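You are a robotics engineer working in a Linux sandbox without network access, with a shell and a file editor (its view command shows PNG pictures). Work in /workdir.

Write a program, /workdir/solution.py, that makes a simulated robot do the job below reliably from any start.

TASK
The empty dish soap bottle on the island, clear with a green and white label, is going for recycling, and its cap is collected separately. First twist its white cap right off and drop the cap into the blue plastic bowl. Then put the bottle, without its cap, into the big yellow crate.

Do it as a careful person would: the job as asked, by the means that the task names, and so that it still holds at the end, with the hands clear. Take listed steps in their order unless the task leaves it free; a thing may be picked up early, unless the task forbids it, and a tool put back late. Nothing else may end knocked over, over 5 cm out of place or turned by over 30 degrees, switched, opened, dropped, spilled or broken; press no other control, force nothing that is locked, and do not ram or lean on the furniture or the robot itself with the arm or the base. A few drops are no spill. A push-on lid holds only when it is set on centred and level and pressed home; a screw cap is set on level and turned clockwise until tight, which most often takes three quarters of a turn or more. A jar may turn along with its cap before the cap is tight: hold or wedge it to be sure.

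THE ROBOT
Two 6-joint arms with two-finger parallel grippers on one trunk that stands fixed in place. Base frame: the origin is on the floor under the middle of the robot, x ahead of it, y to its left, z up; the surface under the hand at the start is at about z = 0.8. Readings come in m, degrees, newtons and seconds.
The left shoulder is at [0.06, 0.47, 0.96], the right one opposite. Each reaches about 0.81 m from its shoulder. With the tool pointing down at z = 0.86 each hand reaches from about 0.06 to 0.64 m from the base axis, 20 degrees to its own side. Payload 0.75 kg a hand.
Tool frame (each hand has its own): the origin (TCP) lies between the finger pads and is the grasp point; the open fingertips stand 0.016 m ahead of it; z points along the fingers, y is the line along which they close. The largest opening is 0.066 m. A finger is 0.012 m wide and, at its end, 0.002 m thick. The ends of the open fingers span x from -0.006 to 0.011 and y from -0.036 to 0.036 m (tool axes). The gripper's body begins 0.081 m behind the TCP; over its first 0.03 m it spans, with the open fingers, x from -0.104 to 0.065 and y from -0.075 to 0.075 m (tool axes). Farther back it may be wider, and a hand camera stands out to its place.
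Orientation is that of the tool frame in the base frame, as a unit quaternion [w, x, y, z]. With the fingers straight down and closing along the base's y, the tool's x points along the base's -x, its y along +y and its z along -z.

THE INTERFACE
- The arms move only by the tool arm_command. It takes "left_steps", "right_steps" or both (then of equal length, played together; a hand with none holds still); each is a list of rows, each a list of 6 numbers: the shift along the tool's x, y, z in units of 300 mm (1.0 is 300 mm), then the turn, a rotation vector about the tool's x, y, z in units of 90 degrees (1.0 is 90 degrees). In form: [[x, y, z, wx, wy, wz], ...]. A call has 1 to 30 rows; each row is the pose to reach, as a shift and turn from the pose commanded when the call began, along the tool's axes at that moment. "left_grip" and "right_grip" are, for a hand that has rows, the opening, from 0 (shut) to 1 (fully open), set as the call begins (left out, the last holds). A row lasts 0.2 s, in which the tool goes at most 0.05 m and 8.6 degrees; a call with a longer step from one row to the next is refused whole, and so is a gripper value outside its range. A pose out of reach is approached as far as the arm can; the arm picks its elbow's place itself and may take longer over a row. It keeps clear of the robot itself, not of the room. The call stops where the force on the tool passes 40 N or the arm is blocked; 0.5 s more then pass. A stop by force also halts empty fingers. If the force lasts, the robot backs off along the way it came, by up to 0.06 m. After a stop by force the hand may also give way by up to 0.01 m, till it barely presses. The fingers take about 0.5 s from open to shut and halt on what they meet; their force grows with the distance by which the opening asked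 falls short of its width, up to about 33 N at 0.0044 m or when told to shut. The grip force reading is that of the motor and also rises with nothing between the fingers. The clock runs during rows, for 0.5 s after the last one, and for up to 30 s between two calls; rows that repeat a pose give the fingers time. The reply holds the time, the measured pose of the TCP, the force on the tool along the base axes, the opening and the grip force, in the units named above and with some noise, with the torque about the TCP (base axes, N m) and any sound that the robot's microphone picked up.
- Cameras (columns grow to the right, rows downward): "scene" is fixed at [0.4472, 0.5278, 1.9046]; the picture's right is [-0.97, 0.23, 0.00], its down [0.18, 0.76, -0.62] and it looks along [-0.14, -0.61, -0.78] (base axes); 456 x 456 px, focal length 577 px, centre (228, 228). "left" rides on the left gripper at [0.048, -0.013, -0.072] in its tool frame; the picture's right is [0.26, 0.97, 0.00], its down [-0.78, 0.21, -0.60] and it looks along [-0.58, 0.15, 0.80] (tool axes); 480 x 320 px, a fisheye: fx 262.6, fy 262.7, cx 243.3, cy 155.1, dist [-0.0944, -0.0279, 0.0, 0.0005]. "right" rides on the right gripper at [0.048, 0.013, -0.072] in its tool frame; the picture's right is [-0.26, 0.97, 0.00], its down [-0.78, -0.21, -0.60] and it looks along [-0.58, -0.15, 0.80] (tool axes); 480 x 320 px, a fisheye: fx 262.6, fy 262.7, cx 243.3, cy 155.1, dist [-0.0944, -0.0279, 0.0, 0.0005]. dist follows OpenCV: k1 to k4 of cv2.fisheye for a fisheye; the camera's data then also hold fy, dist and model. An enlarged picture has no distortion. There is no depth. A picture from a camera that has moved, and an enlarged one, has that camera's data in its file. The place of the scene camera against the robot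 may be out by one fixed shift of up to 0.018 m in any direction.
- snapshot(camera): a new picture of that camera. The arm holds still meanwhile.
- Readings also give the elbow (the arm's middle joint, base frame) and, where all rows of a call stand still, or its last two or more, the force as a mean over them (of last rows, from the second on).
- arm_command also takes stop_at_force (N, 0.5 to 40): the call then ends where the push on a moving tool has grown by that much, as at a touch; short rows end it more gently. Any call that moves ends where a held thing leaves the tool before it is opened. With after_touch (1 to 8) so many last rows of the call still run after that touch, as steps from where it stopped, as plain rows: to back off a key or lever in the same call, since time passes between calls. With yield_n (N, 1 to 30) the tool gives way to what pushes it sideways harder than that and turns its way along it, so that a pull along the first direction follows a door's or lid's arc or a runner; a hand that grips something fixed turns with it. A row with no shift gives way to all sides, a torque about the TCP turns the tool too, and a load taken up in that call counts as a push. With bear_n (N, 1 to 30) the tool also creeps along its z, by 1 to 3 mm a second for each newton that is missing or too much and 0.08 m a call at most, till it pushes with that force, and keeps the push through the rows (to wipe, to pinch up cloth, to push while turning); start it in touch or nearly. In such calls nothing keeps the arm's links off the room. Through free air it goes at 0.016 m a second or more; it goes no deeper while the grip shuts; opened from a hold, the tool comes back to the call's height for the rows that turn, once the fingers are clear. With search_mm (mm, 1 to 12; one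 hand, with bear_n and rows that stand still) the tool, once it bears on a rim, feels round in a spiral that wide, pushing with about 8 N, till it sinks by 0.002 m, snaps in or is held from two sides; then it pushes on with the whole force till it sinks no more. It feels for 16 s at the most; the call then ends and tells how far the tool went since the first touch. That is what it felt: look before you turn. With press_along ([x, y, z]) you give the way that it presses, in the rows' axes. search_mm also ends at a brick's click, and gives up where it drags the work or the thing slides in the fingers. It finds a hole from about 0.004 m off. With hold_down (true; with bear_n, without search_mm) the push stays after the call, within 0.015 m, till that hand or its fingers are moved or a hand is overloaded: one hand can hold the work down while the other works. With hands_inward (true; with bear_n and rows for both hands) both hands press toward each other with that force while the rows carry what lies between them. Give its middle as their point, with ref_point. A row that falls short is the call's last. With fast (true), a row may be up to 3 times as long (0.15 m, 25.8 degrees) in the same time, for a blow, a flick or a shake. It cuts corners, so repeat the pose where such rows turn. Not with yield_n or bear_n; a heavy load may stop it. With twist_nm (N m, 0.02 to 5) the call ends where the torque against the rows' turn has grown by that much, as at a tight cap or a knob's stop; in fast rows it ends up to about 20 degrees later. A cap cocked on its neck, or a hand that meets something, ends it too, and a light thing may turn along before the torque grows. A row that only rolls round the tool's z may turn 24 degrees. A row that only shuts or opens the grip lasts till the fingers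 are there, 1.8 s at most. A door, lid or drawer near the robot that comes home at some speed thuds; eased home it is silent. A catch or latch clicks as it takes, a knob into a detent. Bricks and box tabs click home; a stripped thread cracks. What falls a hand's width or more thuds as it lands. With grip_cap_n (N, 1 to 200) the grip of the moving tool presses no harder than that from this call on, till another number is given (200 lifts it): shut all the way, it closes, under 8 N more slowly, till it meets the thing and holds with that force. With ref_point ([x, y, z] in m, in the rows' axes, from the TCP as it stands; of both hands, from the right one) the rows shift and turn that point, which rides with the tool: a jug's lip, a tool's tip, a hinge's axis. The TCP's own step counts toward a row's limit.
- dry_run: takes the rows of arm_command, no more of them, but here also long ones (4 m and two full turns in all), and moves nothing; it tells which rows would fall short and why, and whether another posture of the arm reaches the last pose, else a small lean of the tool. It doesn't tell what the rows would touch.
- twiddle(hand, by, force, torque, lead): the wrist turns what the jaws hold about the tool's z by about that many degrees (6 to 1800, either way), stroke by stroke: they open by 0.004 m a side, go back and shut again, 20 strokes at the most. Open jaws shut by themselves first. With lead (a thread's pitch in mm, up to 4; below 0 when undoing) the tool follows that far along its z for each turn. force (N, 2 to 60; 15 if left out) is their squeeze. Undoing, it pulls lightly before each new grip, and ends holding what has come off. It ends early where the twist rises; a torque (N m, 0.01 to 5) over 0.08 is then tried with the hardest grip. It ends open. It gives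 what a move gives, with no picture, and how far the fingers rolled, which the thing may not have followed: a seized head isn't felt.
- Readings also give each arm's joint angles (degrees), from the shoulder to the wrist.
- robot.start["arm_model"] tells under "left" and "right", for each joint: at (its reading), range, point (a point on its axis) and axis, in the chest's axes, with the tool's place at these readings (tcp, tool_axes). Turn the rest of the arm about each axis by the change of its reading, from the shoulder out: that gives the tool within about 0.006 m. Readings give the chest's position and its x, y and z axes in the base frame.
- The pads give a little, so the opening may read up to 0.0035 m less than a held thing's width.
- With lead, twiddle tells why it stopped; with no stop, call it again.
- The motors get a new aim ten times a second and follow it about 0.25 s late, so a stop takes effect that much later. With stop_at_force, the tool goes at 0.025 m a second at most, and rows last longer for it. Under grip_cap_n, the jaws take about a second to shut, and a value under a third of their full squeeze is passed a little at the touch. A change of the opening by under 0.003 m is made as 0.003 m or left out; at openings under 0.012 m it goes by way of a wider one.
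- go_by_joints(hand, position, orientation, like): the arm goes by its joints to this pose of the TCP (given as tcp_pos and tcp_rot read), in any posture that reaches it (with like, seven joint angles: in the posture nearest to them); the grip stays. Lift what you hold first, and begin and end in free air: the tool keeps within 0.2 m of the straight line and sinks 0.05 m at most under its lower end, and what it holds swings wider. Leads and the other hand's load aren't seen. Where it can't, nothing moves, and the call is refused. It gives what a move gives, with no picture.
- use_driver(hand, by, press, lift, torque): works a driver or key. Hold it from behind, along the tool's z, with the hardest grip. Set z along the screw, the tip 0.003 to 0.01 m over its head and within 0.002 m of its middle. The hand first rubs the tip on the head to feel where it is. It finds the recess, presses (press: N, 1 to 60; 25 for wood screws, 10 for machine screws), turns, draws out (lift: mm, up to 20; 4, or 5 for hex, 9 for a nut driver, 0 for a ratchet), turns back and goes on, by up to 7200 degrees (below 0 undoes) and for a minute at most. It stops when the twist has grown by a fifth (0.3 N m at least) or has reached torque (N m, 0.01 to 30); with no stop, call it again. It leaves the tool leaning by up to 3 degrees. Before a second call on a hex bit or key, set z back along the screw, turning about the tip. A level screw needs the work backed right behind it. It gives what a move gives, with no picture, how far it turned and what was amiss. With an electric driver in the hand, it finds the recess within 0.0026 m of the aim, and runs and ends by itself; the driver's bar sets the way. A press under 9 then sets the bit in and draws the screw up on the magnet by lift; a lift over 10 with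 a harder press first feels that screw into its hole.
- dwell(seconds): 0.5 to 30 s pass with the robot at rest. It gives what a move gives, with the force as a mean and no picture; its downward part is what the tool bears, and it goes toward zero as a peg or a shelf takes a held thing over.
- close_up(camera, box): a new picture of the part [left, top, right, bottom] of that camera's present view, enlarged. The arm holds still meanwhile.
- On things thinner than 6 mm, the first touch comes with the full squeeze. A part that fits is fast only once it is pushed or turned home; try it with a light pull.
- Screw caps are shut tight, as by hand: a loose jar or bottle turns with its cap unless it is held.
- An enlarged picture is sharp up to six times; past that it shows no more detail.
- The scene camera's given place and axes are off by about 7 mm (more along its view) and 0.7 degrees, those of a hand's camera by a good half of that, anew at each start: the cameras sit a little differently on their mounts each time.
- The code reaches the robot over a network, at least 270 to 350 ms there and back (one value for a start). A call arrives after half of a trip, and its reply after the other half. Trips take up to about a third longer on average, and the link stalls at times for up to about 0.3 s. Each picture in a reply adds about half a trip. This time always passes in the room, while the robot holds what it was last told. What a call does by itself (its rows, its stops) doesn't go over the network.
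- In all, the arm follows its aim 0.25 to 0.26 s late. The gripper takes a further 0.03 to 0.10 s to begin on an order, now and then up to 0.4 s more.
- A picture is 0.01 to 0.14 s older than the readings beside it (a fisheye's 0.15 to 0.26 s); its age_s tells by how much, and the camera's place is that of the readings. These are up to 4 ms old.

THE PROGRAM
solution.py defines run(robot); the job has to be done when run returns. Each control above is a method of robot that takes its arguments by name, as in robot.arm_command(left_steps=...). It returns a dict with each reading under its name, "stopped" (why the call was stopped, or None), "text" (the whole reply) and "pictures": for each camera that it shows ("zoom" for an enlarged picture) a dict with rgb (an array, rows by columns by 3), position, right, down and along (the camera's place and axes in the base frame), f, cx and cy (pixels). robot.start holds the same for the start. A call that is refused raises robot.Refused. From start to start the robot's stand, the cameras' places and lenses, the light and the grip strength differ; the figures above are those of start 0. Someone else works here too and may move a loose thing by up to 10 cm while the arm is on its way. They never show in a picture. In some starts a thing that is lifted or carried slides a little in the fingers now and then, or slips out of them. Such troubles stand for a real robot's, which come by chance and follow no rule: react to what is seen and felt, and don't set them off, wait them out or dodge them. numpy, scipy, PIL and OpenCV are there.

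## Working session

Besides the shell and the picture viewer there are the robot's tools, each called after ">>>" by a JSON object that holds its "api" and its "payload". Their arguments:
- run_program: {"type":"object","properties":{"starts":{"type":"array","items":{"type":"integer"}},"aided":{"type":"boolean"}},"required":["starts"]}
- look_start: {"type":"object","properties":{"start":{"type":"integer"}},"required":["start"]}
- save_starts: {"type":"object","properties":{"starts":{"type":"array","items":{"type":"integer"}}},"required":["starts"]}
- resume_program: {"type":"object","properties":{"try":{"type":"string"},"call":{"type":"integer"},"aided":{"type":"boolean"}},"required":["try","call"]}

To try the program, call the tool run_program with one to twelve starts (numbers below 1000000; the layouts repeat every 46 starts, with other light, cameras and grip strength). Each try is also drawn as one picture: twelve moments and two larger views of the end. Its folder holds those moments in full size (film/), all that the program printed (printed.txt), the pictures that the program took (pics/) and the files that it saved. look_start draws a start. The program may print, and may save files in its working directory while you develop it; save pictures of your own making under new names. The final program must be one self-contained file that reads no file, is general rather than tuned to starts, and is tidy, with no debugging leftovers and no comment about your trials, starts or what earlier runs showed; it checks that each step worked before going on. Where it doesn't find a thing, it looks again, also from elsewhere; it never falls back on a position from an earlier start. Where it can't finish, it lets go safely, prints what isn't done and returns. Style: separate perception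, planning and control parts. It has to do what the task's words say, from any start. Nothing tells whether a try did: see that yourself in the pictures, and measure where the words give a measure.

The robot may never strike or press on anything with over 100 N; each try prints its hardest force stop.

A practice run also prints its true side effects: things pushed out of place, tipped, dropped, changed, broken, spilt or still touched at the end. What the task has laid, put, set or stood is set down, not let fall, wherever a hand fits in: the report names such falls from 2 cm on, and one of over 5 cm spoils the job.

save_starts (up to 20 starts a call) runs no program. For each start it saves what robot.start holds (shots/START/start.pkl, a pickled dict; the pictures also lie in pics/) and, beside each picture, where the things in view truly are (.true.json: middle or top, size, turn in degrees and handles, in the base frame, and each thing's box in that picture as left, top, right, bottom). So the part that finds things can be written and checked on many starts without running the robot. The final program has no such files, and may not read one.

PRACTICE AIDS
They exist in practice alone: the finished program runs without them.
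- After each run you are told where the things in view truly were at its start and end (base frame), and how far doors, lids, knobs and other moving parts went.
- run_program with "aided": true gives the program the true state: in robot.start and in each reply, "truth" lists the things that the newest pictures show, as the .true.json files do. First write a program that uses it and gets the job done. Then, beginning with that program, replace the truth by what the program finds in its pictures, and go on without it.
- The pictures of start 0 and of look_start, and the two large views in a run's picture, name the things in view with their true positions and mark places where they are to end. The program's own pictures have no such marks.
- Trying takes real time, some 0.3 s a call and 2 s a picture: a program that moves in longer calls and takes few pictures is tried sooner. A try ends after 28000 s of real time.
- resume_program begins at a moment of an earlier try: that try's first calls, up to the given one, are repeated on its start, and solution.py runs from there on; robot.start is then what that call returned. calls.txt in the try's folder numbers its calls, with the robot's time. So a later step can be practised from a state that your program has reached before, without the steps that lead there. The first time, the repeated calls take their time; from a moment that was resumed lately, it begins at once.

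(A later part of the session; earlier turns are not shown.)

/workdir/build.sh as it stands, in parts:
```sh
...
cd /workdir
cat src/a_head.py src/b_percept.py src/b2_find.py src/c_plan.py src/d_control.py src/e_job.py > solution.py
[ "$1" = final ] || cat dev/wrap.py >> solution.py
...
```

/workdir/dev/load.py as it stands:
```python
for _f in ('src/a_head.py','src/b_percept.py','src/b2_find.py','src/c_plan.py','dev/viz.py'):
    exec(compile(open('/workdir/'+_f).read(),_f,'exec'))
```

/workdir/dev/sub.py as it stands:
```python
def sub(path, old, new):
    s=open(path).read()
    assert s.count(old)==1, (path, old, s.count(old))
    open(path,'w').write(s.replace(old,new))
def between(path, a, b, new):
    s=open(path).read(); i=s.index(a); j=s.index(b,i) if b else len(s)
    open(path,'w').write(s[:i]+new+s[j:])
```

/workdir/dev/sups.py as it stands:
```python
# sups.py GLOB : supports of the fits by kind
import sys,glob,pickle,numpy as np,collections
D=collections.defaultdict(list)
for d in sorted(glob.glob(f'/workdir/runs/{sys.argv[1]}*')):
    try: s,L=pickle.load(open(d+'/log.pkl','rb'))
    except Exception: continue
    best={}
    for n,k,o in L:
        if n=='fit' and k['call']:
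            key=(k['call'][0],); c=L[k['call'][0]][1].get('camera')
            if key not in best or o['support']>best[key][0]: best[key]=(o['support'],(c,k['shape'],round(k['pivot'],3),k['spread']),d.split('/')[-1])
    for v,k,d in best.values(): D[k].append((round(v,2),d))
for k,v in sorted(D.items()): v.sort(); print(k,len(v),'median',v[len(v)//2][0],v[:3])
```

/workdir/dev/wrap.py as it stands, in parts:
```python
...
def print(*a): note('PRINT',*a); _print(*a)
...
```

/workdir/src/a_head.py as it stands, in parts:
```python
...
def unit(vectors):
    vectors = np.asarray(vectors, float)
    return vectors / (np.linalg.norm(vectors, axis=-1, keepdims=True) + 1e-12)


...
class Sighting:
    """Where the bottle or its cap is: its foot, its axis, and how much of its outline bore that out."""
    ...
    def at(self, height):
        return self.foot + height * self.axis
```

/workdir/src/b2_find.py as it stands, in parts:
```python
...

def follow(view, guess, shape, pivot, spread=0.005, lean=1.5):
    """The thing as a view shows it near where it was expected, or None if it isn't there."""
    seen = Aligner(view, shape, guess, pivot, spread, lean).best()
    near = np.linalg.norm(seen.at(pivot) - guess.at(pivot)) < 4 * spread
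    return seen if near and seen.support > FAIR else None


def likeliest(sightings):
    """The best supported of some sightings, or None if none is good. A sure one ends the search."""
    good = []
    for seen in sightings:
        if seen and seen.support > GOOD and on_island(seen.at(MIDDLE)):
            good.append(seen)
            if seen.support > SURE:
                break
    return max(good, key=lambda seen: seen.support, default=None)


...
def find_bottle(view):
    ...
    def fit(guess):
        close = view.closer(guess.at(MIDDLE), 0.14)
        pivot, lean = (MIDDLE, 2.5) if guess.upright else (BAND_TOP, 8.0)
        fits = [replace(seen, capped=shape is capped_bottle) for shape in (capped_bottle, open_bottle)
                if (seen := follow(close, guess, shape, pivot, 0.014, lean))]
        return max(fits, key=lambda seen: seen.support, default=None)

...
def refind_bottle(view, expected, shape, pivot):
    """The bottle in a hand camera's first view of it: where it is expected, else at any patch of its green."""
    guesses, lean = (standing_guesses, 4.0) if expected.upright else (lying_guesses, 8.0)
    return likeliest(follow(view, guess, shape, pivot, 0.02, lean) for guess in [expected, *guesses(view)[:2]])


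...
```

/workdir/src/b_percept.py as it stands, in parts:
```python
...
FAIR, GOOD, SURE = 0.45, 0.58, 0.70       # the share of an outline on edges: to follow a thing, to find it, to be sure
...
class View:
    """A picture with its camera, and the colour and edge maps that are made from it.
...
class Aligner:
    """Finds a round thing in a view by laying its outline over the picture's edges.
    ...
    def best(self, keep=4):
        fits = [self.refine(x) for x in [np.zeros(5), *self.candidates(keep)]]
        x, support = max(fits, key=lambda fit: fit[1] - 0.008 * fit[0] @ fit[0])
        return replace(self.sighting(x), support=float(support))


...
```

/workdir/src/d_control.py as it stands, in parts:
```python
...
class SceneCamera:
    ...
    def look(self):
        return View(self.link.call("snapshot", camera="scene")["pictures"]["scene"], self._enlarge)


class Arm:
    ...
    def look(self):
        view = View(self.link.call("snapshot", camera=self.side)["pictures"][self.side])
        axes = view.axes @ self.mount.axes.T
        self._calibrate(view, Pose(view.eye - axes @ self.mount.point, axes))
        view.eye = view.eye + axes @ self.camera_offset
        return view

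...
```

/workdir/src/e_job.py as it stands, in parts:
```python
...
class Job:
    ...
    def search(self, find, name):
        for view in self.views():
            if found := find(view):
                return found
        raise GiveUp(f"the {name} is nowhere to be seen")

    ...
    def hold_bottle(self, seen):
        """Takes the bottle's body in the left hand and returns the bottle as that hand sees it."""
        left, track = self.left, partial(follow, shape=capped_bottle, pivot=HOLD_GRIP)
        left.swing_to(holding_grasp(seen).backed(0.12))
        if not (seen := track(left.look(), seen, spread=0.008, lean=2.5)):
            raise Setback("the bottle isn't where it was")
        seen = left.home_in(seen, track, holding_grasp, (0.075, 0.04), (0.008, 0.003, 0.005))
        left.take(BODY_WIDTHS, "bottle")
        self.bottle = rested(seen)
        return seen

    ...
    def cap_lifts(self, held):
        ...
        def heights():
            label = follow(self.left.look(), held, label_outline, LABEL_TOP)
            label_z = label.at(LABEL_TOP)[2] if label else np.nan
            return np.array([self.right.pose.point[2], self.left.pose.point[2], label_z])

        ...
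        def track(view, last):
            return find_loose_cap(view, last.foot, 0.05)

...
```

>>> {"api": "run_program", "payload": {"starts": [106,107,108,109,110,111,112,113,114,115,116,117]}}

```text
start 106: the program ran to its end; ended at 142 s after 88 calls; force stops 0; side effects: none; picture: runs/023_start106/film.png
truly, at the start (base frame, m): dish soap bottle middle [0.37, -0.1, 0.906], turned -90.0 degrees; recycling crate middle [0.4, -0.45, 0.885], turned -90.0 degrees; dish soap bottle cap middle [0.37, -0.1, 1.008], turned -90.0 degrees; coffee mill crank middle [0.642, 0.327, 0.95], turned to 0.0 degrees (shut 0.0, open 360.0)
truly, at the end (base frame, m): dish soap bottle middle [0.423, -0.471, 0.918], turned -156.0 degrees; recycling crate middle [0.4, -0.45, 0.885], turned -90.0 degrees; coffee mill crank middle [0.642, 0.327, 0.95], turned to 0.0 degrees (shut 0.0, open 360.0); squeezed orange peel middle [0.585, -0.365, 0.816], turned -90.0 degrees; orange half middle [0.605, -0.505, 0.824], turned -90.0 degrees
truly, parts that move: coffee mill crank turns from 0 (shut) to 360 (open) degrees: 0 at the start, 0 to 0 on the way, 0 at the end; juicer arm turns from -70 (shut) to 0 (open) degrees: -70 at the start, -70 to -70 on the way, -70 at the end; juicer reamer turns from 0 (shut) to 360 (open) degrees: -0 at the start, -0 to -0 on the way, -0 at the end; blender speed dial turns from 0 (shut) to 100 (open) degrees: 0 at the start, 0 to 0 on the way, 0 at the end; blender rotor turns from 0 (shut) to 360 (open) degrees: 0 at the start, 0 to 0 on the way, 0 at the end
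The cap is in the bowl and the bottle is in the crate.

start 107: the program ran to its end; ended at 136 s after 90 calls; force stops 0; side effects: none; picture: runs/023_start107/film.png
truly, at the start (base frame, m): dish soap bottle middle [0.37, -0.05, 0.906], turned -90.0 degrees; recycling crate middle [0.4, -0.4, 0.885], turned -90.0 degrees; dish soap bottle cap middle [0.37, -0.05, 1.008], turned -90.0 degrees; coffee mill crank middle [0.642, 0.377, 0.95], turned to 0.0 degrees (shut 0.0, open 360.0)
truly, at the end (base frame, m): dish soap bottle middle [0.417, -0.393, 0.919], turned -130.0 degrees; recycling crate middle [0.4, -0.4, 0.885], turned -90.0 degrees; orange half middle [0.605, -0.455, 0.824], turned -90.0 degrees
truly, parts that move: coffee mill crank turns from 0 (shut) to 360 (open) degrees: 0 at the start, 0 to 0 on the way, 0 at the end; juicer arm turns from -70 (shut) to 0 (open) degrees: -70 at the start, -70 to -70 on the way, -70 at the end; juicer reamer turns from 0 (shut) to 360 (open) degrees: -0 at the start, -0 to -0 on the way, -0 at the end; blender speed dial turns from 0 (shut) to 100 (open) degrees: 0 at the start, 0 to 0 on the way, 0 at the end; blender rotor turns from 0 (shut) to 360 (open) degrees: 0 at the start, 0 to 0 on the way, 0 at the end
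The cap is in the bowl and the bottle is in the crate.

start 108: the program ran to its end; ended at 137 s after 92 calls; force stops 0; side effects: none; picture: runs/023_start108/film.png
truly, at the start (base frame, m): dish soap bottle middle [0.37, -0.15, 0.906], turned -90.0 degrees; recycling crate middle [0.4, -0.5, 0.885], turned -90.0 degrees; dish soap bottle cap middle [0.37, -0.15, 1.008], turned -90.0 degrees; squeezed orange peel middle [0.585, -0.415, 0.816], turned -90.0 degrees; coffee mill crank middle [0.642, 0.278, 0.95], turned to 0.0 degrees (shut 0.0, open 360.0)
truly, at the end (base frame, m): dish soap bottle middle [0.402, -0.502, 0.919], turned -138.0 degrees; recycling crate middle [0.4, -0.5, 0.885], turned -90.0 degrees; coffee mill crank middle [0.642, 0.278, 0.95], turned to 0.0 degrees (shut 0.0, open 360.0); squeezed orange peel middle [0.585, -0.415, 0.816], turned -90.0 degrees
truly, parts that move: coffee mill crank turns from 0 (shut) to 360 (open) degrees: 0 at the start, 0 to 0 on the way, 0 at the end; juicer reamer turns from 0 (shut) to 360 (open) degrees: -0 at the start, -0 to -0 on the way, -0 at the end; blender speed dial turns from 0 (shut) to 100 (open) degrees: 0 at the start, 0 to 0 on the way, 0 at the end
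The cap is in the bowl and the bottle is in the crate.

start 109: the program ran to its end; ended at 142 s after 94 calls; force stops 0; side effects: none; picture: runs/023_start109/film.png
truly, at the start (base frame, m): dish soap bottle middle [0.37, -0.1, 0.906], turned -90.0 degrees; recycling crate middle [0.4, -0.45, 0.885], turned -90.0 degrees; dish soap bottle cap middle [0.37, -0.1, 1.008], turned -90.0 degrees; coffee mill crank middle [0.642, 0.328, 0.95], turned to 0.0 degrees (shut 0.0, open 360.0)
truly, at the end (base frame, m): dish soap bottle middle [0.412, -0.466, 0.919], turned -139.0 degrees; recycling crate middle [0.4, -0.45, 0.885], turned -90.0 degrees; coffee mill crank middle [0.642, 0.328, 0.95], turned to 0.0 degrees (shut 0.0, open 360.0); orange half middle [0.605, -0.505, 0.824], turned -90.0 degrees; squeezed orange peel middle [0.585, -0.365, 0.816], turned -90.0 degrees
truly, parts that move: coffee mill crank turns from 0 (shut) to 360 (open) degrees: 0 at the start, 0 to 0 on the way, 0 at the end; juicer arm turns from -70 (shut) to 0 (open) degrees: -70 at the start, -70 to -70 on the way, -70 at the end
The cap is in the bowl and the bottle is in the crate.

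start 110: the program ran to its end; ended at 145 s after 91 calls; force stops 0; side effects: none; picture: runs/023_start110/film.png
truly, at the start (base frame, m): dish soap bottle middle [0.37, -0.15, 0.906], turned -90.0 degrees; recycling crate middle [0.4, -0.5, 0.885], turned -90.0 degrees; dish soap bottle cap middle [0.37, -0.15, 1.008], turned -90.0 degrees; coffee mill crank middle [0.642, 0.277, 0.95], turned to 0.0 degrees (shut 0.0, open 360.0); squeezed orange peel middle [0.585, -0.415, 0.816], turned -90.0 degrees
truly, at the end (base frame, m): dish soap bottle middle [0.419, -0.503, 0.919], turned -140.0 degrees; recycling crate middle [0.4, -0.5, 0.885], turned -90.0 degrees; coffee mill crank middle [0.642, 0.277, 0.95], turned to 0.0 degrees (shut 0.0, open 360.0); squeezed orange peel middle [0.585, -0.415, 0.816], turned -90.0 degrees
truly, parts that move: coffee mill crank turns from 0 (shut) to 360 (open) degrees: 0 at the start, 0 to 0 on the way, 0 at the end; juicer arm turns from -70 (shut) to 0 (open) degrees: -70 at the start, -70 to -70 on the way, -70 at the end; juicer reamer turns from 0 (shut) to 360 (open) degrees: -0 at the start, -0 to -0 on the way, -0 at the end; blender speed dial turns from 0 (shut) to 100 (open) degrees: 0 at the start, 0 to 0 on the way, 0 at the end; blender rotor turns from 0 (shut) to 360 (open) degrees: 0 at the start, 0 to 0 on the way, 0 at the end
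The cap is in the bowl and the bottle is in the crate.

start 111: the program ran to its end; ended at 136 s after 88 calls; force stops 0; side effects: none; picture: runs/023_start111/film.png
truly, at the start (base frame, m): dish soap bottle middle [0.37, -0.1, 0.906], turned -90.0 degrees; recycling crate middle [0.4, -0.45, 0.885], turned -90.0 degrees; dish soap bottle cap middle [0.37, -0.1, 1.008], turned -90.0 degrees; coffee mill crank middle [0.642, 0.327, 0.95], turned to 0.0 degrees (shut 0.0, open 360.0)
truly, at the end (base frame, m): dish soap bottle middle [0.401, -0.475, 0.919], turned -141.0 degrees; recycling crate middle [0.4, -0.45, 0.885], turned -90.0 degrees; orange half middle [0.605, -0.505, 0.824], turned -90.0 degrees
truly, parts that move: coffee mill crank turns from 0 (shut) to 360 (open) degrees: 0 at the start, 0 to 0 on the way, 0 at the end; juicer arm turns from -70 (shut) to 0 (open) degrees: -70 at the start, -70 to -70 on the way, -70 at the end
The cap is in the bowl and the bottle is in the crate.

start 112: the program ran to its end; ended at 148 s after 94 calls; force stops 0; side effects: none; picture: runs/023_start112/film.png
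truly, at the start (base frame, m): dish soap bottle middle [0.37, -0.15, 0.906], turned -90.0 degrees; recycling crate middle [0.4, -0.5, 0.885], turned -90.0 degrees; dish soap bottle cap middle [0.37, -0.15, 1.008], turned -90.0 degrees
truly, at the end (base frame, m): dish soap bottle middle [0.419, -0.484, 0.919], turned -139.0 degrees; recycling crate middle [0.4, -0.5, 0.885], turned -90.0 degrees; coffee mill crank middle [0.642, 0.278, 0.95], turned to 0.0 degrees (shut 0.0, open 360.0); squeezed orange peel middle [0.585, -0.415, 0.816], turned -90.0 degrees; orange half middle [0.605, -0.555, 0.824], turned -90.0 degrees
truly, parts that move: coffee mill crank turns from 0 (shut) to 360 (open) degrees: 0 at the start, 0 to 0 on the way, 0 at the end; juicer arm turns from -70 (shut) to 0 (open) degrees: -70 at the start, -70 to -70 on the way, -70 at the end; juicer reamer turns from 0 (shut) to 360 (open) degrees: -0 at the start, -0 to -0 on the way, -0 at the end; blender speed dial turns from 0 (shut) to 100 (open) degrees: 0 at the start, 0 to 0 on the way, 0 at the end; blender rotor turns from 0 (shut) to 360 (open) degrees: 0 at the start, 0 to 0 on the way, 0 at the end
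The cap is in the bowl and the bottle is in the crate.

start 113: the program ran to its end; ended at 140 s after 90 calls; force stops 0; side effects: none; picture: runs/023_start113/film.png
truly, at the start (base frame, m): dish soap bottle middle [0.37, -0.1, 0.906], turned -90.0 degrees; recycling crate middle [0.4, -0.45, 0.885], turned -90.0 degrees; dish soap bottle cap middle [0.37, -0.1, 1.008], turned -90.0 degrees; coffee mill crank middle [0.642, 0.327, 0.95], turned to 0.0 degrees (shut 0.0, open 360.0); squeezed orange peel middle [0.585, -0.365, 0.816], turned -90.0 degrees
truly, at the end (base frame, m): dish soap bottle middle [0.41, -0.448, 0.919], turned -135.0 degrees; recycling crate middle [0.4, -0.45, 0.885], turned -90.0 degrees; coffee mill crank middle [0.642, 0.327, 0.95], turned to 0.0 degrees (shut 0.0, open 360.0); orange half middle [0.605, -0.505, 0.824], turned -90.0 degrees; squeezed orange peel middle [0.585, -0.365, 0.816], turned -90.0 degrees
truly, parts that move: coffee mill crank turns from 0 (shut) to 360 (open) degrees: 0 at the start, 0 to 0 on the way, 0 at the end; juicer arm turns from -70 (shut) to 0 (open) degrees: -70 at the start, -70 to -70 on the way, -70 at the end; juicer reamer turns from 0 (shut) to 360 (open) degrees: -0 at the start, -0 to -0 on the way, -0 at the end; blender speed dial turns from 0 (shut) to 100 (open) degrees: 0 at the start, 0 to 0 on the way, 0 at the end
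The cap is in the bowl and the bottle is in the crate.

start 114: the program ran to its end; ended at 147 s after 86 calls; force stops 0; side effects: none; picture: runs/023_start114/film.png
truly, at the start (base frame, m): dish soap bottle middle [0.37, -0.15, 0.906], turned -90.0 degrees; recycling crate middle [0.4, -0.5, 0.885], turned -90.0 degrees; dish soap bottle cap middle [0.37, -0.15, 1.008], turned -90.0 degrees
truly, at the end (base frame, m): dish soap bottle middle [0.37, -0.15, 0.906], turned -90.0 degrees; recycling crate middle [0.4, -0.5, 0.885], turned -90.0 degrees; dish soap bottle cap middle [0.37, -0.15, 1.008], turned -90.0 degrees; coffee mill crank middle [0.642, 0.277, 0.95], turned to 0.0 degrees (shut 0.0, open 360.0); squeezed orange peel middle [0.585, -0.415, 0.816], turned -90.0 degrees
truly, parts that move: coffee mill crank turns from 0 (shut) to 360 (open) degrees: 0 at the start, 0 to 0 on the way, 0 at the end
Setback: the left hand lost sight of what it went for.
Setback: the bottle isn't where it was.
Setback: the left hand lost sight of what it went for.
Setback: the left hand lost sight of what it went for.
Setback: the left hand lost sight of what it went for.
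Gave up twisting the cap off, because there were too many setbacks.
Not done: twisting the cap off, dropping the cap into the bowl, putting the bottle into the crate.

start 115: the program ran to its end; ended at 139 s after 89 calls; force stops 0; side effects: none; picture: runs/023_start115/film.png
truly, at the start (base frame, m): dish soap bottle middle [0.37, -0.1, 0.906], turned -90.0 degrees; recycling crate middle [0.4, -0.45, 0.885], turned -90.0 degrees; dish soap bottle cap middle [0.37, -0.1, 1.008], turned -90.0 degrees; coffee mill crank middle [0.642, 0.327, 0.95], turned to 0.0 degrees (shut 0.0, open 360.0); squeezed orange peel middle [0.585, -0.365, 0.816], turned -90.0 degrees
truly, at the end (base frame, m): dish soap bottle middle [0.406, -0.443, 0.919], turned -132.0 degrees; recycling crate middle [0.4, -0.45, 0.885], turned -90.0 degrees; coffee mill crank middle [0.642, 0.327, 0.95], turned to 0.0 degrees (shut 0.0, open 360.0); orange half middle [0.605, -0.505, 0.824], turned -90.0 degrees; squeezed orange peel middle [0.585, -0.365, 0.816], turned -90.0 degrees
truly, parts that move: coffee mill crank turns from 0 (shut) to 360 (open) degrees: 0 at the start, 0 to 0 on the way, 0 at the end; juicer arm turns from -70 (shut) to 0 (open) degrees: -70 at the start, -70 to -70 on the way, -70 at the end; juicer reamer turns from 0 (shut) to 360 (open) degrees: -0 at the start, -0 to -0 on the way, -0 at the end; blender speed dial turns from 0 (shut) to 100 (open) degrees: 0 at the start, 0 to 0 on the way, 0 at the end
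The cap is in the bowl and the bottle is in the crate.

start 116: the program ran to its end; ended at 142 s after 87 calls; force stops 0; side effects: none; picture: runs/023_start116/film.png
truly, at the start (base frame, m): dish soap bottle middle [0.37, -0.15, 0.906], turned -90.0 degrees; recycling crate middle [0.4, -0.5, 0.885], turned -90.0 degrees; dish soap bottle cap middle [0.37, -0.15, 1.008], turned -90.0 degrees; squeezed orange peel middle [0.585, -0.415, 0.816], turned -90.0 degrees; coffee mill crank middle [0.642, 0.278, 0.95], turned to 0.0 degrees (shut 0.0, open 360.0)
truly, at the end (base frame, m): dish soap bottle middle [0.417, -0.503, 0.919], turned -141.0 degrees; recycling crate middle [0.4, -0.5, 0.885], turned -90.0 degrees; coffee mill crank middle [0.642, 0.278, 0.95], turned to 0.0 degrees (shut 0.0, open 360.0); squeezed orange peel middle [0.585, -0.415, 0.816], turned -90.0 degrees
truly, parts that move: coffee mill crank turns from 0 (shut) to 360 (open) degrees: 0 at the start, 0 to 0 on the way, 0 at the end; juicer arm turns from -70 (shut) to 0 (open) degrees: -70 at the start, -70 to -70 on the way, -70 at the end; juicer reamer turns from 0 (shut) to 360 (open) degrees: -0 at the start, -0 to -0 on the way, -0 at the end; blender speed dial turns from 0 (shut) to 100 (open) degrees: 0 at the start, 0 to 0 on the way, 0 at the end; blender rotor turns from 0 (shut) to 360 (open) degrees: 0 at the start, 0 to 0 on the way, 0 at the end
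The cap is in the bowl and the bottle is in the crate.

start 117: the program ran to its end; ended at 134 s after 87 calls; force stops 0; side effects: none; picture: runs/023_start117/film.png
truly, at the start (base frame, m): dish soap bottle middle [0.37, -0.1, 0.906], turned -90.0 degrees; recycling crate middle [0.4, -0.45, 0.885], turned -90.0 degrees; dish soap bottle cap middle [0.37, -0.1, 1.008], turned -90.0 degrees; coffee mill crank middle [0.642, 0.328, 0.95], turned to 0.0 degrees (shut 0.0, open 360.0)
truly, at the end (base frame, m): dish soap bottle middle [0.388, -0.449, 0.918], turned -137.0 degrees; recycling crate middle [0.4, -0.45, 0.885], turned -90.0 degrees; orange half middle [0.605, -0.505, 0.824], turned -90.0 degrees; squeezed orange peel middle [0.585, -0.365, 0.816], turned -90.0 degrees
truly, parts that move: coffee mill crank turns from 0 (shut) to 360 (open) degrees: 0 at the start, 0 to 0 on the way, 0 at the end; juicer reamer turns from 0 (shut) to 360 (open) degrees: -0 at the start, -0 to -0 on the way, -0 at the end
The cap is in the bowl and the bottle is in the crate.
```

```bash
cd /workdir && grep -E "fit|PRINT" runs/023_start114/notes.txt | cut -c1-150 | head -40; cat dev/show.py; python3 dev/show.py 023_start114 4 35 3
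```

```text
[4]    fit capped_bottle at [ 0.348  -0.1434  0.8982] moved [-13.1 -11.7 -11.8] axis [-0.2 -0.6] sup 0.95 
[4]    fit open_bottle at [ 0.3482 -0.1432  0.8984] moved [-12.9 -11.5 -11.6] axis [-0.3 -0.5] sup 0.76 
[6]    fit capped_bottle at [ 0.3597 -0.1563  0.9199] moved [  0.4 -23.8  -5.1] axis [-5.7 -2.7] sup 0.88 tool [-80.2  -9.7 214.8]
[8]    fit capped_bottle at [ 0.3584 -0.1637  0.9206] moved [-1.3 -7.3  0.7] axis [-3.2 -1.5] sup 0.49 tool [ -7.3  -5.9 129.3]
[11]    fit capped_bottle at [ 0.3621 -0.1679  0.9234] moved [ 3.7 -4.2  2.8] axis [-0.5 -1.1] sup 0.38 tool [-4.4  3.  84.4]
[11] PRINT Setback: the left hand lost sight of what it went for.
[21]    fit capped_bottle at [ 0.348  -0.1434  0.8982] moved [-13.1 -11.7 -11.8] axis [-0.2 -0.6] sup 0.95 
[21]    fit open_bottle at [ 0.3483 -0.1431  0.8985] moved [-12.8 -11.4 -11.5] axis [-0.3 -0.5] sup 0.75 
[23]    fit capped_bottle at [ 0.3616 -0.1565  0.9195] moved [  2.3 -24.   -5.5] axis [-5.7 -3.1] sup 0.87 tool [-73.1 -14.2 222.2]
[25]    fit capped_bottle at [ 0.36   -0.165   0.9201] moved [-1.6 -8.5  0.6] axis [-3.6 -0.9] sup 0.45 tool [ -6.4  -5.9 130.4]
[25] PRINT Setback: the bottle isn't where it was.
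[35]    fit capped_bottle at [ 0.348  -0.1434  0.8982] moved [-13.  -11.6 -11.8] axis [-0.2 -0.6] sup 0.95 
[35]    fit open_bottle at [ 0.3482 -0.1432  0.8984] moved [-12.9 -11.4 -11.6] axis [-0.3 -0.5] sup 0.76 
[37]    fit capped_bottle at [ 0.3618 -0.1562  0.9191] moved [  2.4 -23.7  -5.9] axis [-5.9 -2.9] sup 0.86 tool [-70.5 -13.2 223.6]
[39]    fit capped_bottle at [ 0.359  -0.1632  0.9193] moved [-2.8 -7.   0.2] axis [-2.7 -2.6] sup 0.47 tool [ -6.4  -6.9 128.7]
[42]    fit capped_bottle at [ 0.3644 -0.1685  0.9218] moved [ 5.4 -5.3  2.6] axis [-0.9 -1.8] sup 0.35 tool [-4.9  3.1 86.2]
[42] PRINT Setback: the left hand lost sight of what it went for.
[52]    fit capped_bottle at [ 0.348  -0.1434  0.8982] moved [-13.  -11.7 -11.8] axis [-0.2 -0.6] sup 0.95 
[52]    fit open_bottle at [ 0.3482 -0.1432  0.8984] moved [-12.9 -11.5 -11.6] axis [-0.3 -0.5] sup 0.74 
[54]    fit capped_bottle at [ 0.3613 -0.1563  0.9191] moved [  1.9 -23.8  -5.9] axis [-5.9 -3. ] sup 0.85 tool [-73.7 -15.4 221.6]
[56]    fit capped_bottle at [ 0.3592 -0.1636  0.9202] moved [-2.  -7.3  1.2] axis [-2.9 -2.4] sup 0.49 tool [ -7.2  -6.  129.1]
[59]    fit capped_bottle at [ 0.3616 -0.1654  0.9239] moved [ 2.3 -1.8  3.7] axis [ 0.2 -2.3] sup 0.35 tool [-4.3  1.4 79.9]
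[59] PRINT Setback: the left hand lost sight of what it went for.
[69]    fit capped_bottle at [ 0.3481 -0.1433  0.8983] moved [-13.  -11.6 -11.7] axis [-0.2 -0.6] sup 0.95 
[69]    fit open_bottle at [ 0.349  -0.1424  0.8992] moved [-12.1 -10.7 -10.8] axis [-0.4 -0.5] sup 0.73 
[71]    fit capped_bottle at [ 0.3611 -0.1568  0.9194] moved [  1.8 -24.3  -5.6] axis [-5.7 -2.9] sup 0.84 tool [-76.8 -12.8 222.2]
[73]    fit capped_bottle at [ 0.36   -0.1662  0.9206] moved [-1.2 -9.4  1.3] axis [-2.9 -2.1] sup 0.50 tool [ -7.9  -5.2 131.1]
[76]    fit capped_bottle at [ 0.3611 -0.1637  0.9215] moved [1.1 2.6 0.8] axis [-1.   0.9] sup 0.39 tool [ 1.9  1.2 76.7]
[76] PRINT Setback: the left hand lost sight of what it went for.
[82] PRINT Gave up twisting the cap off, because there were too many setbacks.
[86] PRINT Not done: twisting the cap off, dropping the cap into the bowl, putting the bottle into the crate.
# show.py RUN first last [cols] : pictures of a run with the fits drawn in
import sys
exec(open('/workdir/dev/load.py').read())
start,L=pickle.load(open(glob.glob(f'/workdir/runs/{sys.argv[1]}*/log.pkl')[0],'rb'))
lo,hi=int(sys.argv[2]),int(sys.argv[3]); cols=int(sys.argv[4]) if len(sys.argv)>4 else 4
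ims=[];n=0
for i,(name,k,o) in enumerate(L):
    if name=='fit': continue
    n+=1
    if lo<=n<=hi:
        for c,p in o.get('pictures',{}).items():
            fits=[e[2] for e in L if e[0]=='fit' and i in e[1]['call']]
            im=p['rgb'].copy()
            for f,col in zip(sorted(fits,key=lambda f:-f['support']),[(255,0,0),(0,0,255)]):
                for q in f['px']:
                    if np.all(np.abs(q)<3000): cv2.circle(im,tuple(np.round((q-0.5)*16).astype(int)),9,col,-1,cv2.LINE_AA,4)
            if im.shape[0]>320: im=cv2.resize(im,(im.shape[1]*320//im.shape[0],320),interpolation=cv2.INTER_AREA)
            t=f"{n} {k.get('camera')} "+' '.join(f"{f['support']:.2f}" for f in fits)
            cv2.putText(im,t,(3,14),0,0.5,(0,0,0),3); cv2.putText(im,t,(3,14),0,0.5,(255,255,0),1); ims.append(im)
sheet(ims,cols)
```

View /workdir/pics/a.png

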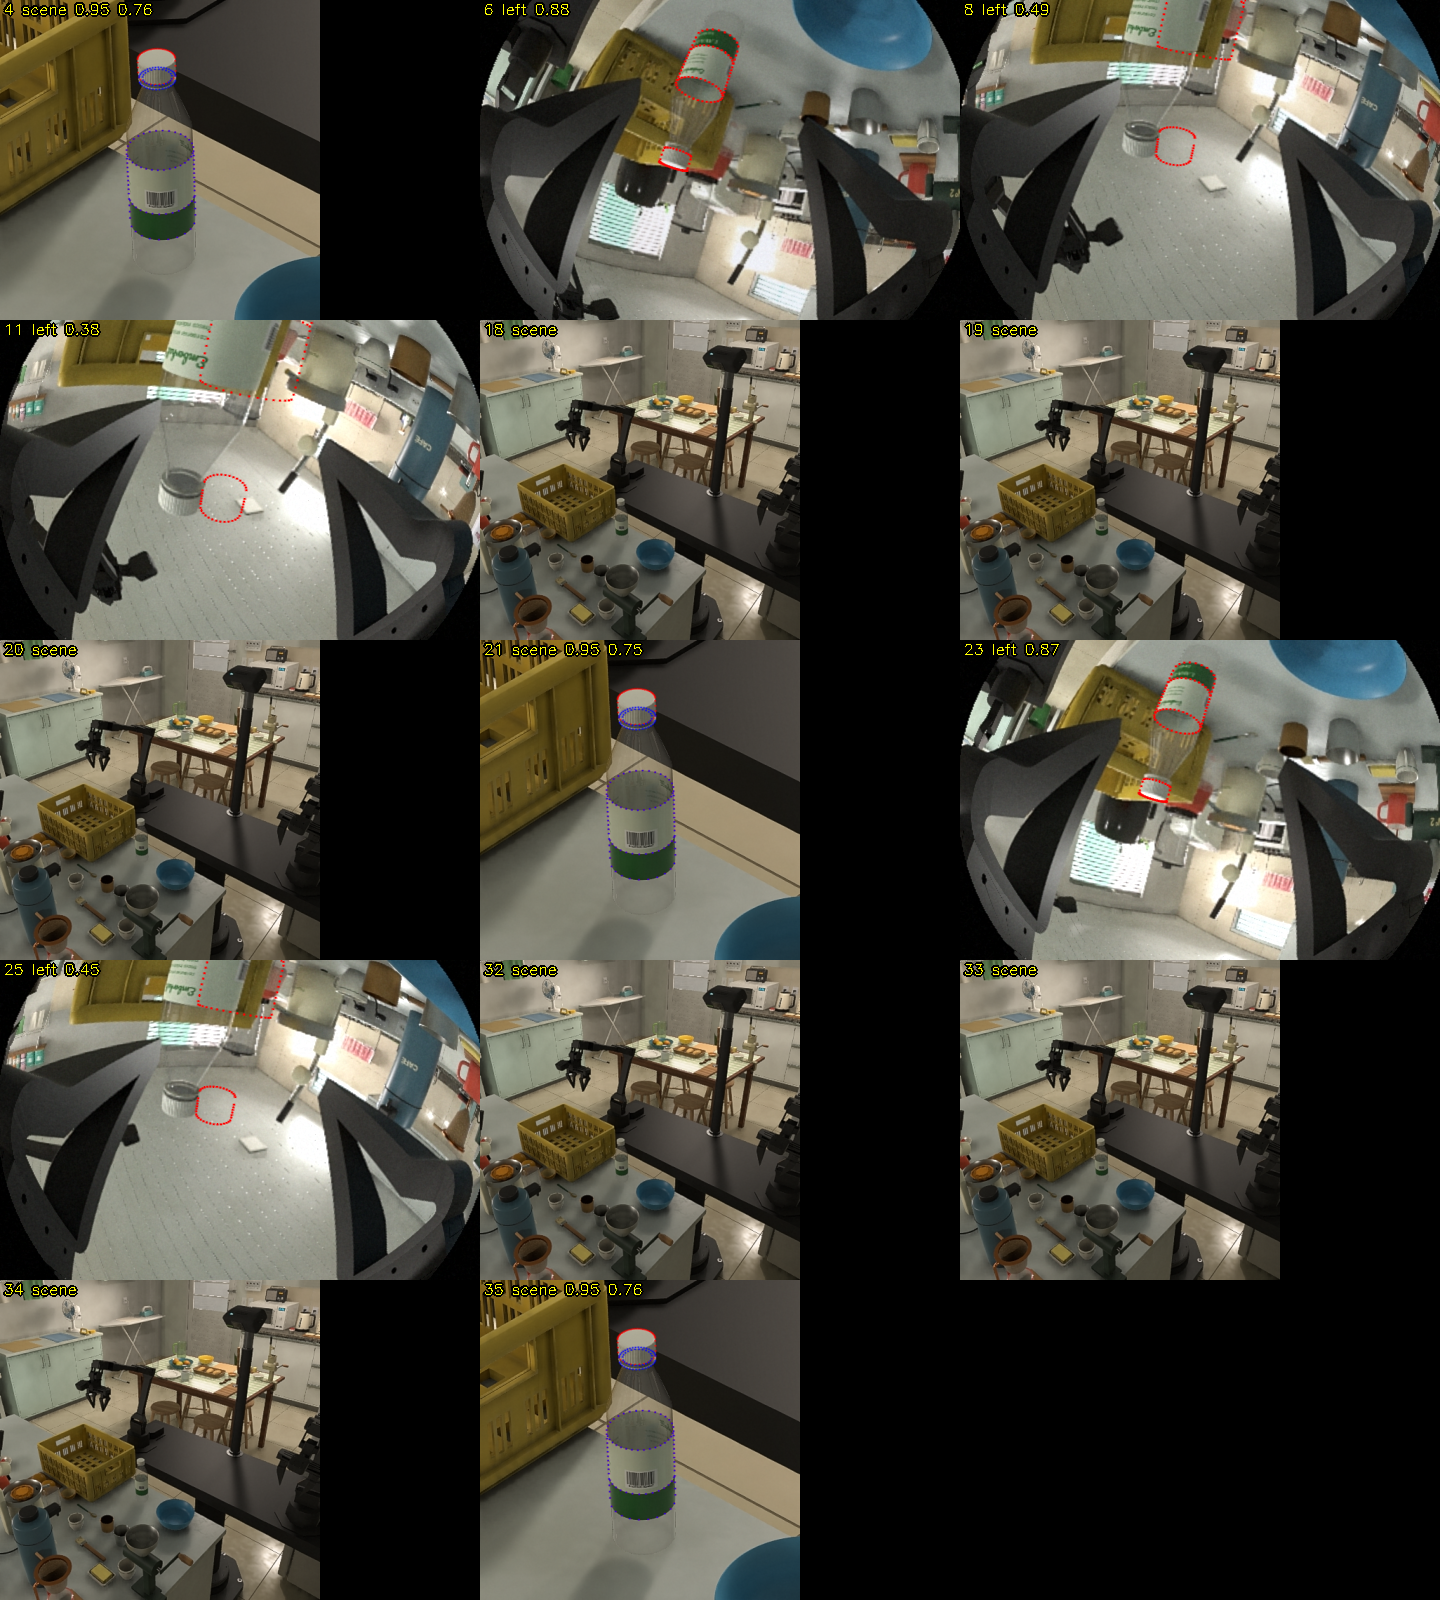

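```bash
cd /workdir && cat > dev/ev12.py <<'EOF'
# every tracking fit of the logged runs, again with a wider search
import sys
exec(open('/workdir/dev/load.py').read())
from multiprocessing import Pool
def one(d):
    try: s,L=pickle.load(open(d+'/log.pkl','rb'))
    except Exception: return []
    out=[]
    for n,k,o in L:
        if n=='fit' and k['call'] and k['spread']<.01 and k['shape'] in globals():
            e=L[k['call'][0]]; c=e[1]['camera']; v=View(e[2]['pictures'][c]); v.eye=k['eye']
            g=Sighting(*k['guess']); p=k['pivot']; old=Sighting(o['foot'],o['axis'])
            w=Aligner(v,globals()[k['shape']],g,p,0.018,4.0).best()
            call=sum(1 for x in L[:k['call'][0]+1] if x[0]!='fit')
            out.append((d.split('/')[-1],call,c,k['shape'],k['spread'],o['support'],w.support,np.linalg.norm(old.at(p)-g.at(p)),np.linalg.norm(w.at(p)-g.at(p)),np.linalg.norm(w.at(p)-old.at(p))))
    return out
R=sum(Pool(2).map(one,sorted(sum((glob.glob(f'/workdir/runs/{a}*') for a in sys.argv[1:]),[]))),[])
pickle.dump(R,open('/tmp/ev12.pkl','wb'))
import collections
D=collections.defaultdict(list)
for r in R: D[r[2:5]].append(r)
for k,v in D.items():
    a=np.array([r[5:] for r in v]); print(k,len(v),'sup',np.round(np.percentile(a[:,0],[0,5,50]),2),'wide',np.round(np.percentile(a[:,1],[0,5,50]),2),'moved',np.round(1000*np.percentile(a[:,2],[50,90,100]),1),'diff',np.round(1000*np.percentile(a[:,4],[50,90,100]),1))
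    for r in v:
        if r[9]>.005: print('    ',r[:2],np.round(r[5:7],2),np.round(1000*np.array(r[7:]),1))
EOF
time python3 dev/ev12.py 021 022 023
```

```text
('left', 'capped_bottle', 0.008) 26 sup [0.45 0.47 0.83] wide [0.81 0.81 0.9 ] moved [11.2 20.5 23.9] diff [ 0.3 30.  30.3]
     ('022_start100', 8) [0.85 0.83] [11.2 17.3 10.9]
     ('022_start104', 8) [0.61 0.91] [22.8 32.   9.6]
     ('023_start110', 9) [0.58 0.82] [17.6 23.4 11.2]
     ('023_start114', 8) [0.49 0.96] [ 7.5 35.2 29.8]
     ('023_start114', 25) [0.45 0.96] [ 8.7 36.2 30.2]
     ('023_start114', 39) [0.47 0.96] [ 7.5 36.6 30.3]
     ('023_start114', 56) [0.49 0.95] [ 7.6 35.9 30.1]
     ('023_start114', 73) [0.5  0.97] [ 9.6 35.9 29.9]
     ('023_start116', 8) [0.71 0.92] [16.4 25.  12.1]
('left', 'capped_bottle', 0.005) 67 sup [0.35 0.45 0.86] wide [0.75 0.78 0.88] moved [2.1 4.8 8. ] diff [ 0.   5.6 26.6]
     ('022_start104', 11) [0.58 0.96] [3.6 6.5 8.6]
     ('022_start104', 14) [0.59 0.95] [1.  6.4 6.6]
     ('023_start110', 12) [0.65 0.86] [1.7 7.  8.2]
     ('023_start114', 11) [0.38 0.95] [ 6.3 23.1 25.2]
     ('023_start114', 42) [0.35 0.97] [ 8.  23.4 26.6]
     ('023_start114', 59) [0.35 0.96] [ 4.7 23.2 25. ]
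     ('023_start114', 76) [0.39 0.96] [ 2.9 22.4 24.5]
('right', 'capped_bottle', 0.005) 60 sup [0.57 0.6  0.69] wide [0.6  0.64 0.69] moved [2.4 4.2 9.6] diff [0.2 1.4 4.7]
('left', 'label_outline', 0.005) 42 sup [0.77 0.81 0.92] wide [0.65 0.72 0.88] moved [4.  4.5 5.4] diff [0.2 3.2 4.9]
('right', 'upper_bottle', 0.005) 63 sup [0.61 0.68 0.79] wide [0.64 0.68 0.79] moved [ 2.4  8.4 13. ] diff [0.  0.4 2.9]
real	2m8.502s
user	3m48.929s
sys	0m2.080s
```

```bash
cd /workdir && cp -r src src_v3 && cat > /tmp/ed.py <<'EOF'
exec(open('dev/sub.py').read())
between('src/b2_find.py','def follow','def likeliest','''def fit_near(view, guess, shape, pivot, spread=0.005, lean=1.5):
    """The thing as a view shows it near a guess, or None if it isn't there."""
    seen = Aligner(view, shape, guess, pivot, spread, lean).best()
    near = np.linalg.norm(seen.at(pivot) - guess.at(pivot)) < 4 * spread
    return seen if near and seen.support > FAIR else None


def follow(view, last, shape, pivot):
    """The thing in a hand camera's next view: where it was, unless it fits clearly better some way off.

    A change of the arm's posture can shift the camera's true aim by centimetres.
    """
    near, far = fit_near(view, last, shape, pivot), fit_near(view, last, shape, pivot, 0.018, 4.0)
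    far = far and fit_near(view, far, shape, pivot)
    return far if far and far.support > (near.support + 0.04 if near else GOOD) else near


''')
sub('src/b2_find.py','if (seen := follow(close, guess','if (seen := fit_near(close, guess')
sub('src/b2_find.py','likeliest(follow(view, guess','likeliest(fit_near(view, guess')
sub('src/e_job.py','label = follow(self.left.look()','label = fit_near(self.left.look()')
sub('src/e_job.py','track(left.look(), seen, spread=0.008, lean=2.5)','track(left.look(), seen)')
EOF
python3 /tmp/ed.py; cat > dev/ev13.py <<'EOF'
# every tracking fit of the logged runs, again with follow()
import sys
exec(open('/workdir/dev/load.py').read())
from multiprocessing import Pool
def one(d):
    try: s,L=pickle.load(open(d+'/log.pkl','rb'))
    except Exception: return []
    out=[];done=set()
    for n,k,o in L:
        if n=='fit' and k['call'] and k['spread']<.01 and k['shape'] in ('capped_bottle','upper_bottle','open_bottle') and k['call'][0] not in done:
            done.add(k['call'][0])
            e=L[k['call'][0]]; c=e[1]['camera']
            if c=='scene': continue
            v=View(e[2]['pictures'][c]); v.eye=k['eye']
            g=Sighting(*k['guess']); p=k['pivot']; old=Sighting(o['foot'],o['axis'])
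            w=follow(v,g,globals()[k['shape']],p)
            # the same with a guess that is out by 6 to 10 cm sideways: whatever is found at the guess is false
            side=unit(np.cross(g.axis,g.at(p)-v.eye))*np.random.choice([-1,1])*np.random.uniform(.06,.10)
            f=follow(v,Sighting(g.foot+side,g.axis),globals()[k['shape']],p)
            fs=0 if not f else -1 if np.linalg.norm(f.at(p)-(w or old).at(p))<.012 else f.support
            call=sum(1 for x in L[:k['call'][0]+1] if x[0]!='fit')
            out.append((d.split('/')[-1],call,c,k['shape'],k['spread'],o['support'],w.support if w else 0,fs,np.linalg.norm(w.at(p)-old.at(p)) if w else 1))
    return out
R=sum(Pool(2).map(one,sorted(sum((glob.glob(f'/workdir/runs/{a}*') for a in sys.argv[1:]),[])),1),[])
pickle.dump(R,open('/tmp/ev13.pkl','wb'))
import collections
D=collections.defaultdict(list)
for r in R: D[r[2:5]].append(r)
for k,v in D.items():
    a=np.array([r[5:] for r in v]); print(k,len(v),'old',np.round(np.percentile(a[:,0],[0,5,50]),2),'new',np.round(np.sort(a[:,1])[:4],2),np.round(np.median(a[:,1]),2),'false',np.round(np.sort(a[:,2][a[:,2]>0])[::-1][:8],2),(a[:,2]>0).sum())
    print('    ',[(r[0][-11:],r[1],round(r[5],2),round(r[6],2),round(1000*r[8])) for r in v if r[8]>.004 and '114' not in r[0]])
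EOF
time python3 dev/ev13.py 021 022 023
```

```text
('left', 'capped_bottle', 0.008) 26 old [0.45 0.47 0.83] new [0.8  0.81 0.81 0.83] 0.9 false [0.68 0.63 0.62 0.54 0.48 0.48 0.45] 7
     [('021_start28', 8, 0.91, 0.91, 7), ('22_start104', 8, 0.61, 0.91, 10), ('22_start105', 8, 0.81, 0.89, 4), ('23_start110', 9, 0.58, 0.85, 11), ('23_start111', 8, 0.9, 0.89, 6), ('23_start116', 8, 0.71, 0.92, 12)]
('left', 'capped_bottle', 0.005) 67 old [0.35 0.45 0.86] new [0.75 0.78 0.78 0.78] 0.88 false [0.52] 1
     [('22_start104', 11, 0.58, 0.98, 9), ('22_start104', 14, 0.59, 0.95, 7), ('22_start104', 17, 0.62, 0.91, 4), ('23_start110', 12, 0.65, 0.86, 8)]
('right', 'capped_bottle', 0.005) 60 old [0.57 0.6  0.69] new [0.58 0.59 0.62 0.64] 0.69 false [] 0
     []
('right', 'upper_bottle', 0.005) 63 old [0.61 0.68 0.79] new [0.61 0.62 0.68 0.68] 0.79 false [0.63 0.59 0.58 0.58 0.51] 5
     []
real	4m55.030s
user	9m11.652s
sys	0m2.708s
```

```bash
cd /workdir && python3 - <<'EOF'
import glob,re,numpy as np,collections
D=collections.defaultdict(list)
for f in glob.glob('runs/02[123]*/notes.txt'):
    if '114' in f: continue
    for l in open(f):
        m=re.search(r'fit (\w+) at \[(.*?)\].*tool \[(.*?)\]',l)
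        if m and m[1]!='label_outline':
            t=np.array(m[3].split(),float); z=float(m[2].split()[2])
            k=(m[1],'cap' if z>.98 else 'body')
            if m[1]=='upper_bottle':
                if 45<t[2]<75: D[k+('40',)].append(t[1])
                elif t[2]<35: D[k+('0',)].append(t[1])
            elif 28<t[2]<58: D[k+('40',)].append(t[1])
            elif t[2]<20: D[k+('0',)].append(t[1])
for k,v in sorted(D.items()): print(k,np.round(np.sort(v),1).tolist())
EOF
```

```text
('capped_bottle', 'body', '0') [-3.0, -1.9, -1.5, -1.2, -0.7, -0.7, -0.6, -0.5, -0.3, -0.2, -0.1, 0.1, 0.1, 0.3, 0.5, 0.9, 1.1, 1.2, 1.9, 2.0, 2.4]
('capped_bottle', 'body', '40') [-3.6, -3.3, -3.2, -3.1, -3.0, -2.8, -1.8, -1.1, -0.9, -0.6, -0.6, -0.2, -0.1, -0.0, 0.1, 0.3, 0.5, 0.9, 2.0, 2.9, 3.8]
('capped_bottle', 'cap', '0') [-3.7, -3.0, -2.8, -2.7, -2.3, -1.8, -1.7, -1.6, -1.5, -1.3, -1.2, -1.0, -1.0, -0.9, -0.6, 0.0, 0.0, -0.0, 0.1, 0.2, 0.2, 0.3, 0.3, 0.3, 0.8, 0.9, 0.9, 0.9, 1.0, 1.0, 1.0, 1.1, 1.3, 1.4, 1.4, 1.4, 1.7, 1.7, 3.4]
('capped_bottle', 'cap', '40') [-5.0, -3.7, -3.7, -3.6, -3.6, -2.2, -2.0, -1.7, -1.3, -0.3, -0.2, -0.0, 0.2, 0.3, 0.4, 1.0, 1.6, 1.9, 3.1, 4.1, 4.5]
('upper_bottle', 'body', '0') [-2.0, -1.1, -1.1, -1.1, -0.7, -0.4, -0.1, -0.0, 0.2, 0.2, 0.7, 1.0, 1.2, 1.2, 1.3, 1.5, 1.6, 1.7, 1.7, 1.9, 2.5]
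('upper_bottle', 'body', '40') [-3.7, -2.9, -1.9, -1.4, -1.3, -0.3, -0.2, 0.2, 0.4, 0.7, 0.7, 0.8, 0.9, 0.9, 1.0, 1.9, 2.0, 2.0, 2.0, 2.1, 4.5]
```

```bash
cd /workdir && python3 dev/sups.py '01[4-9]' | grep -E "0.005\)" | cut -c1-220; python3 dev/sups.py '020' | grep -E "0.005\)" | cut -c1-220; grep -n "FAIR" src/*.py | cut -c1-150
```

```text
('left', 'capped_bottle', 0.125, 0.005) 99 median 0.84 [(0.62, '015_start5'), (0.62, '016_start20'), (0.64, '016_start22')]
('left', 'label_outline', 0.12, 0.005) 64 median 0.88 [(0.68, '016_start22'), (0.68, '017_start19'), (0.69, '015_start5')]
('right', 'capped_bottle', 0.216, 0.005) 94 median 0.67 [(0.56, '019_start19'), (0.57, '015_start9'), (0.57, '019_start26')]
('right', 'open_bottle', 0.12, 0.005) 7 median 0.7 [(0.56, '019_start9'), (0.59, '019_start9'), (0.68, '019_start21')]
('right', 'ring_outline', 0.197, 0.005) 58 median 0.78 [(0.58, '014_start14'), (0.63, '014_start11'), (0.63, '016_start27')]
('right', 'upper_bottle', 0.12, 0.005) 40 median 0.8 [(0.67, '019_start23'), (0.68, '018_start21'), (0.69, '017_start21')]
('left', 'capped_bottle', 0.125, 0.005) 9 median 0.8 [(0.52, '020_start28'), (0.71, '020_start23'), (0.73, '020_start23')]
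('left', 'label_outline', 0.12, 0.005) 4 median 0.86 [(0.79, '020_start19'), (0.81, '020_start19'), (0.86, '020_start23')]
('right', 'capped_bottle', 0.216, 0.005) 10 median 0.68 [(0.61, '020_start19'), (0.62, '020_start23'), (0.65, '020_start19')]
('right', 'open_bottle', 0.12, 0.005) 3 median 0.76 [(0.76, '020_start28'), (0.76, '020_start28'), (0.81, '020_start28')]
('right', 'upper_bottle', 0.12, 0.005) 6 median 0.79 [(0.74, '020_start23'), (0.75, '020_start19'), (0.75, '020_start23')]
src/b2_find.py:21:    return seen if near and seen.support > FAIR else None
src/b_percept.py:3:FAIR, GOOD, SURE = 0.45, 0.58, 0.70       # the share of an outline on edges: to follow a thing, to find it, to be sure
src/d_control.py:64:            if support > FAIR:
```

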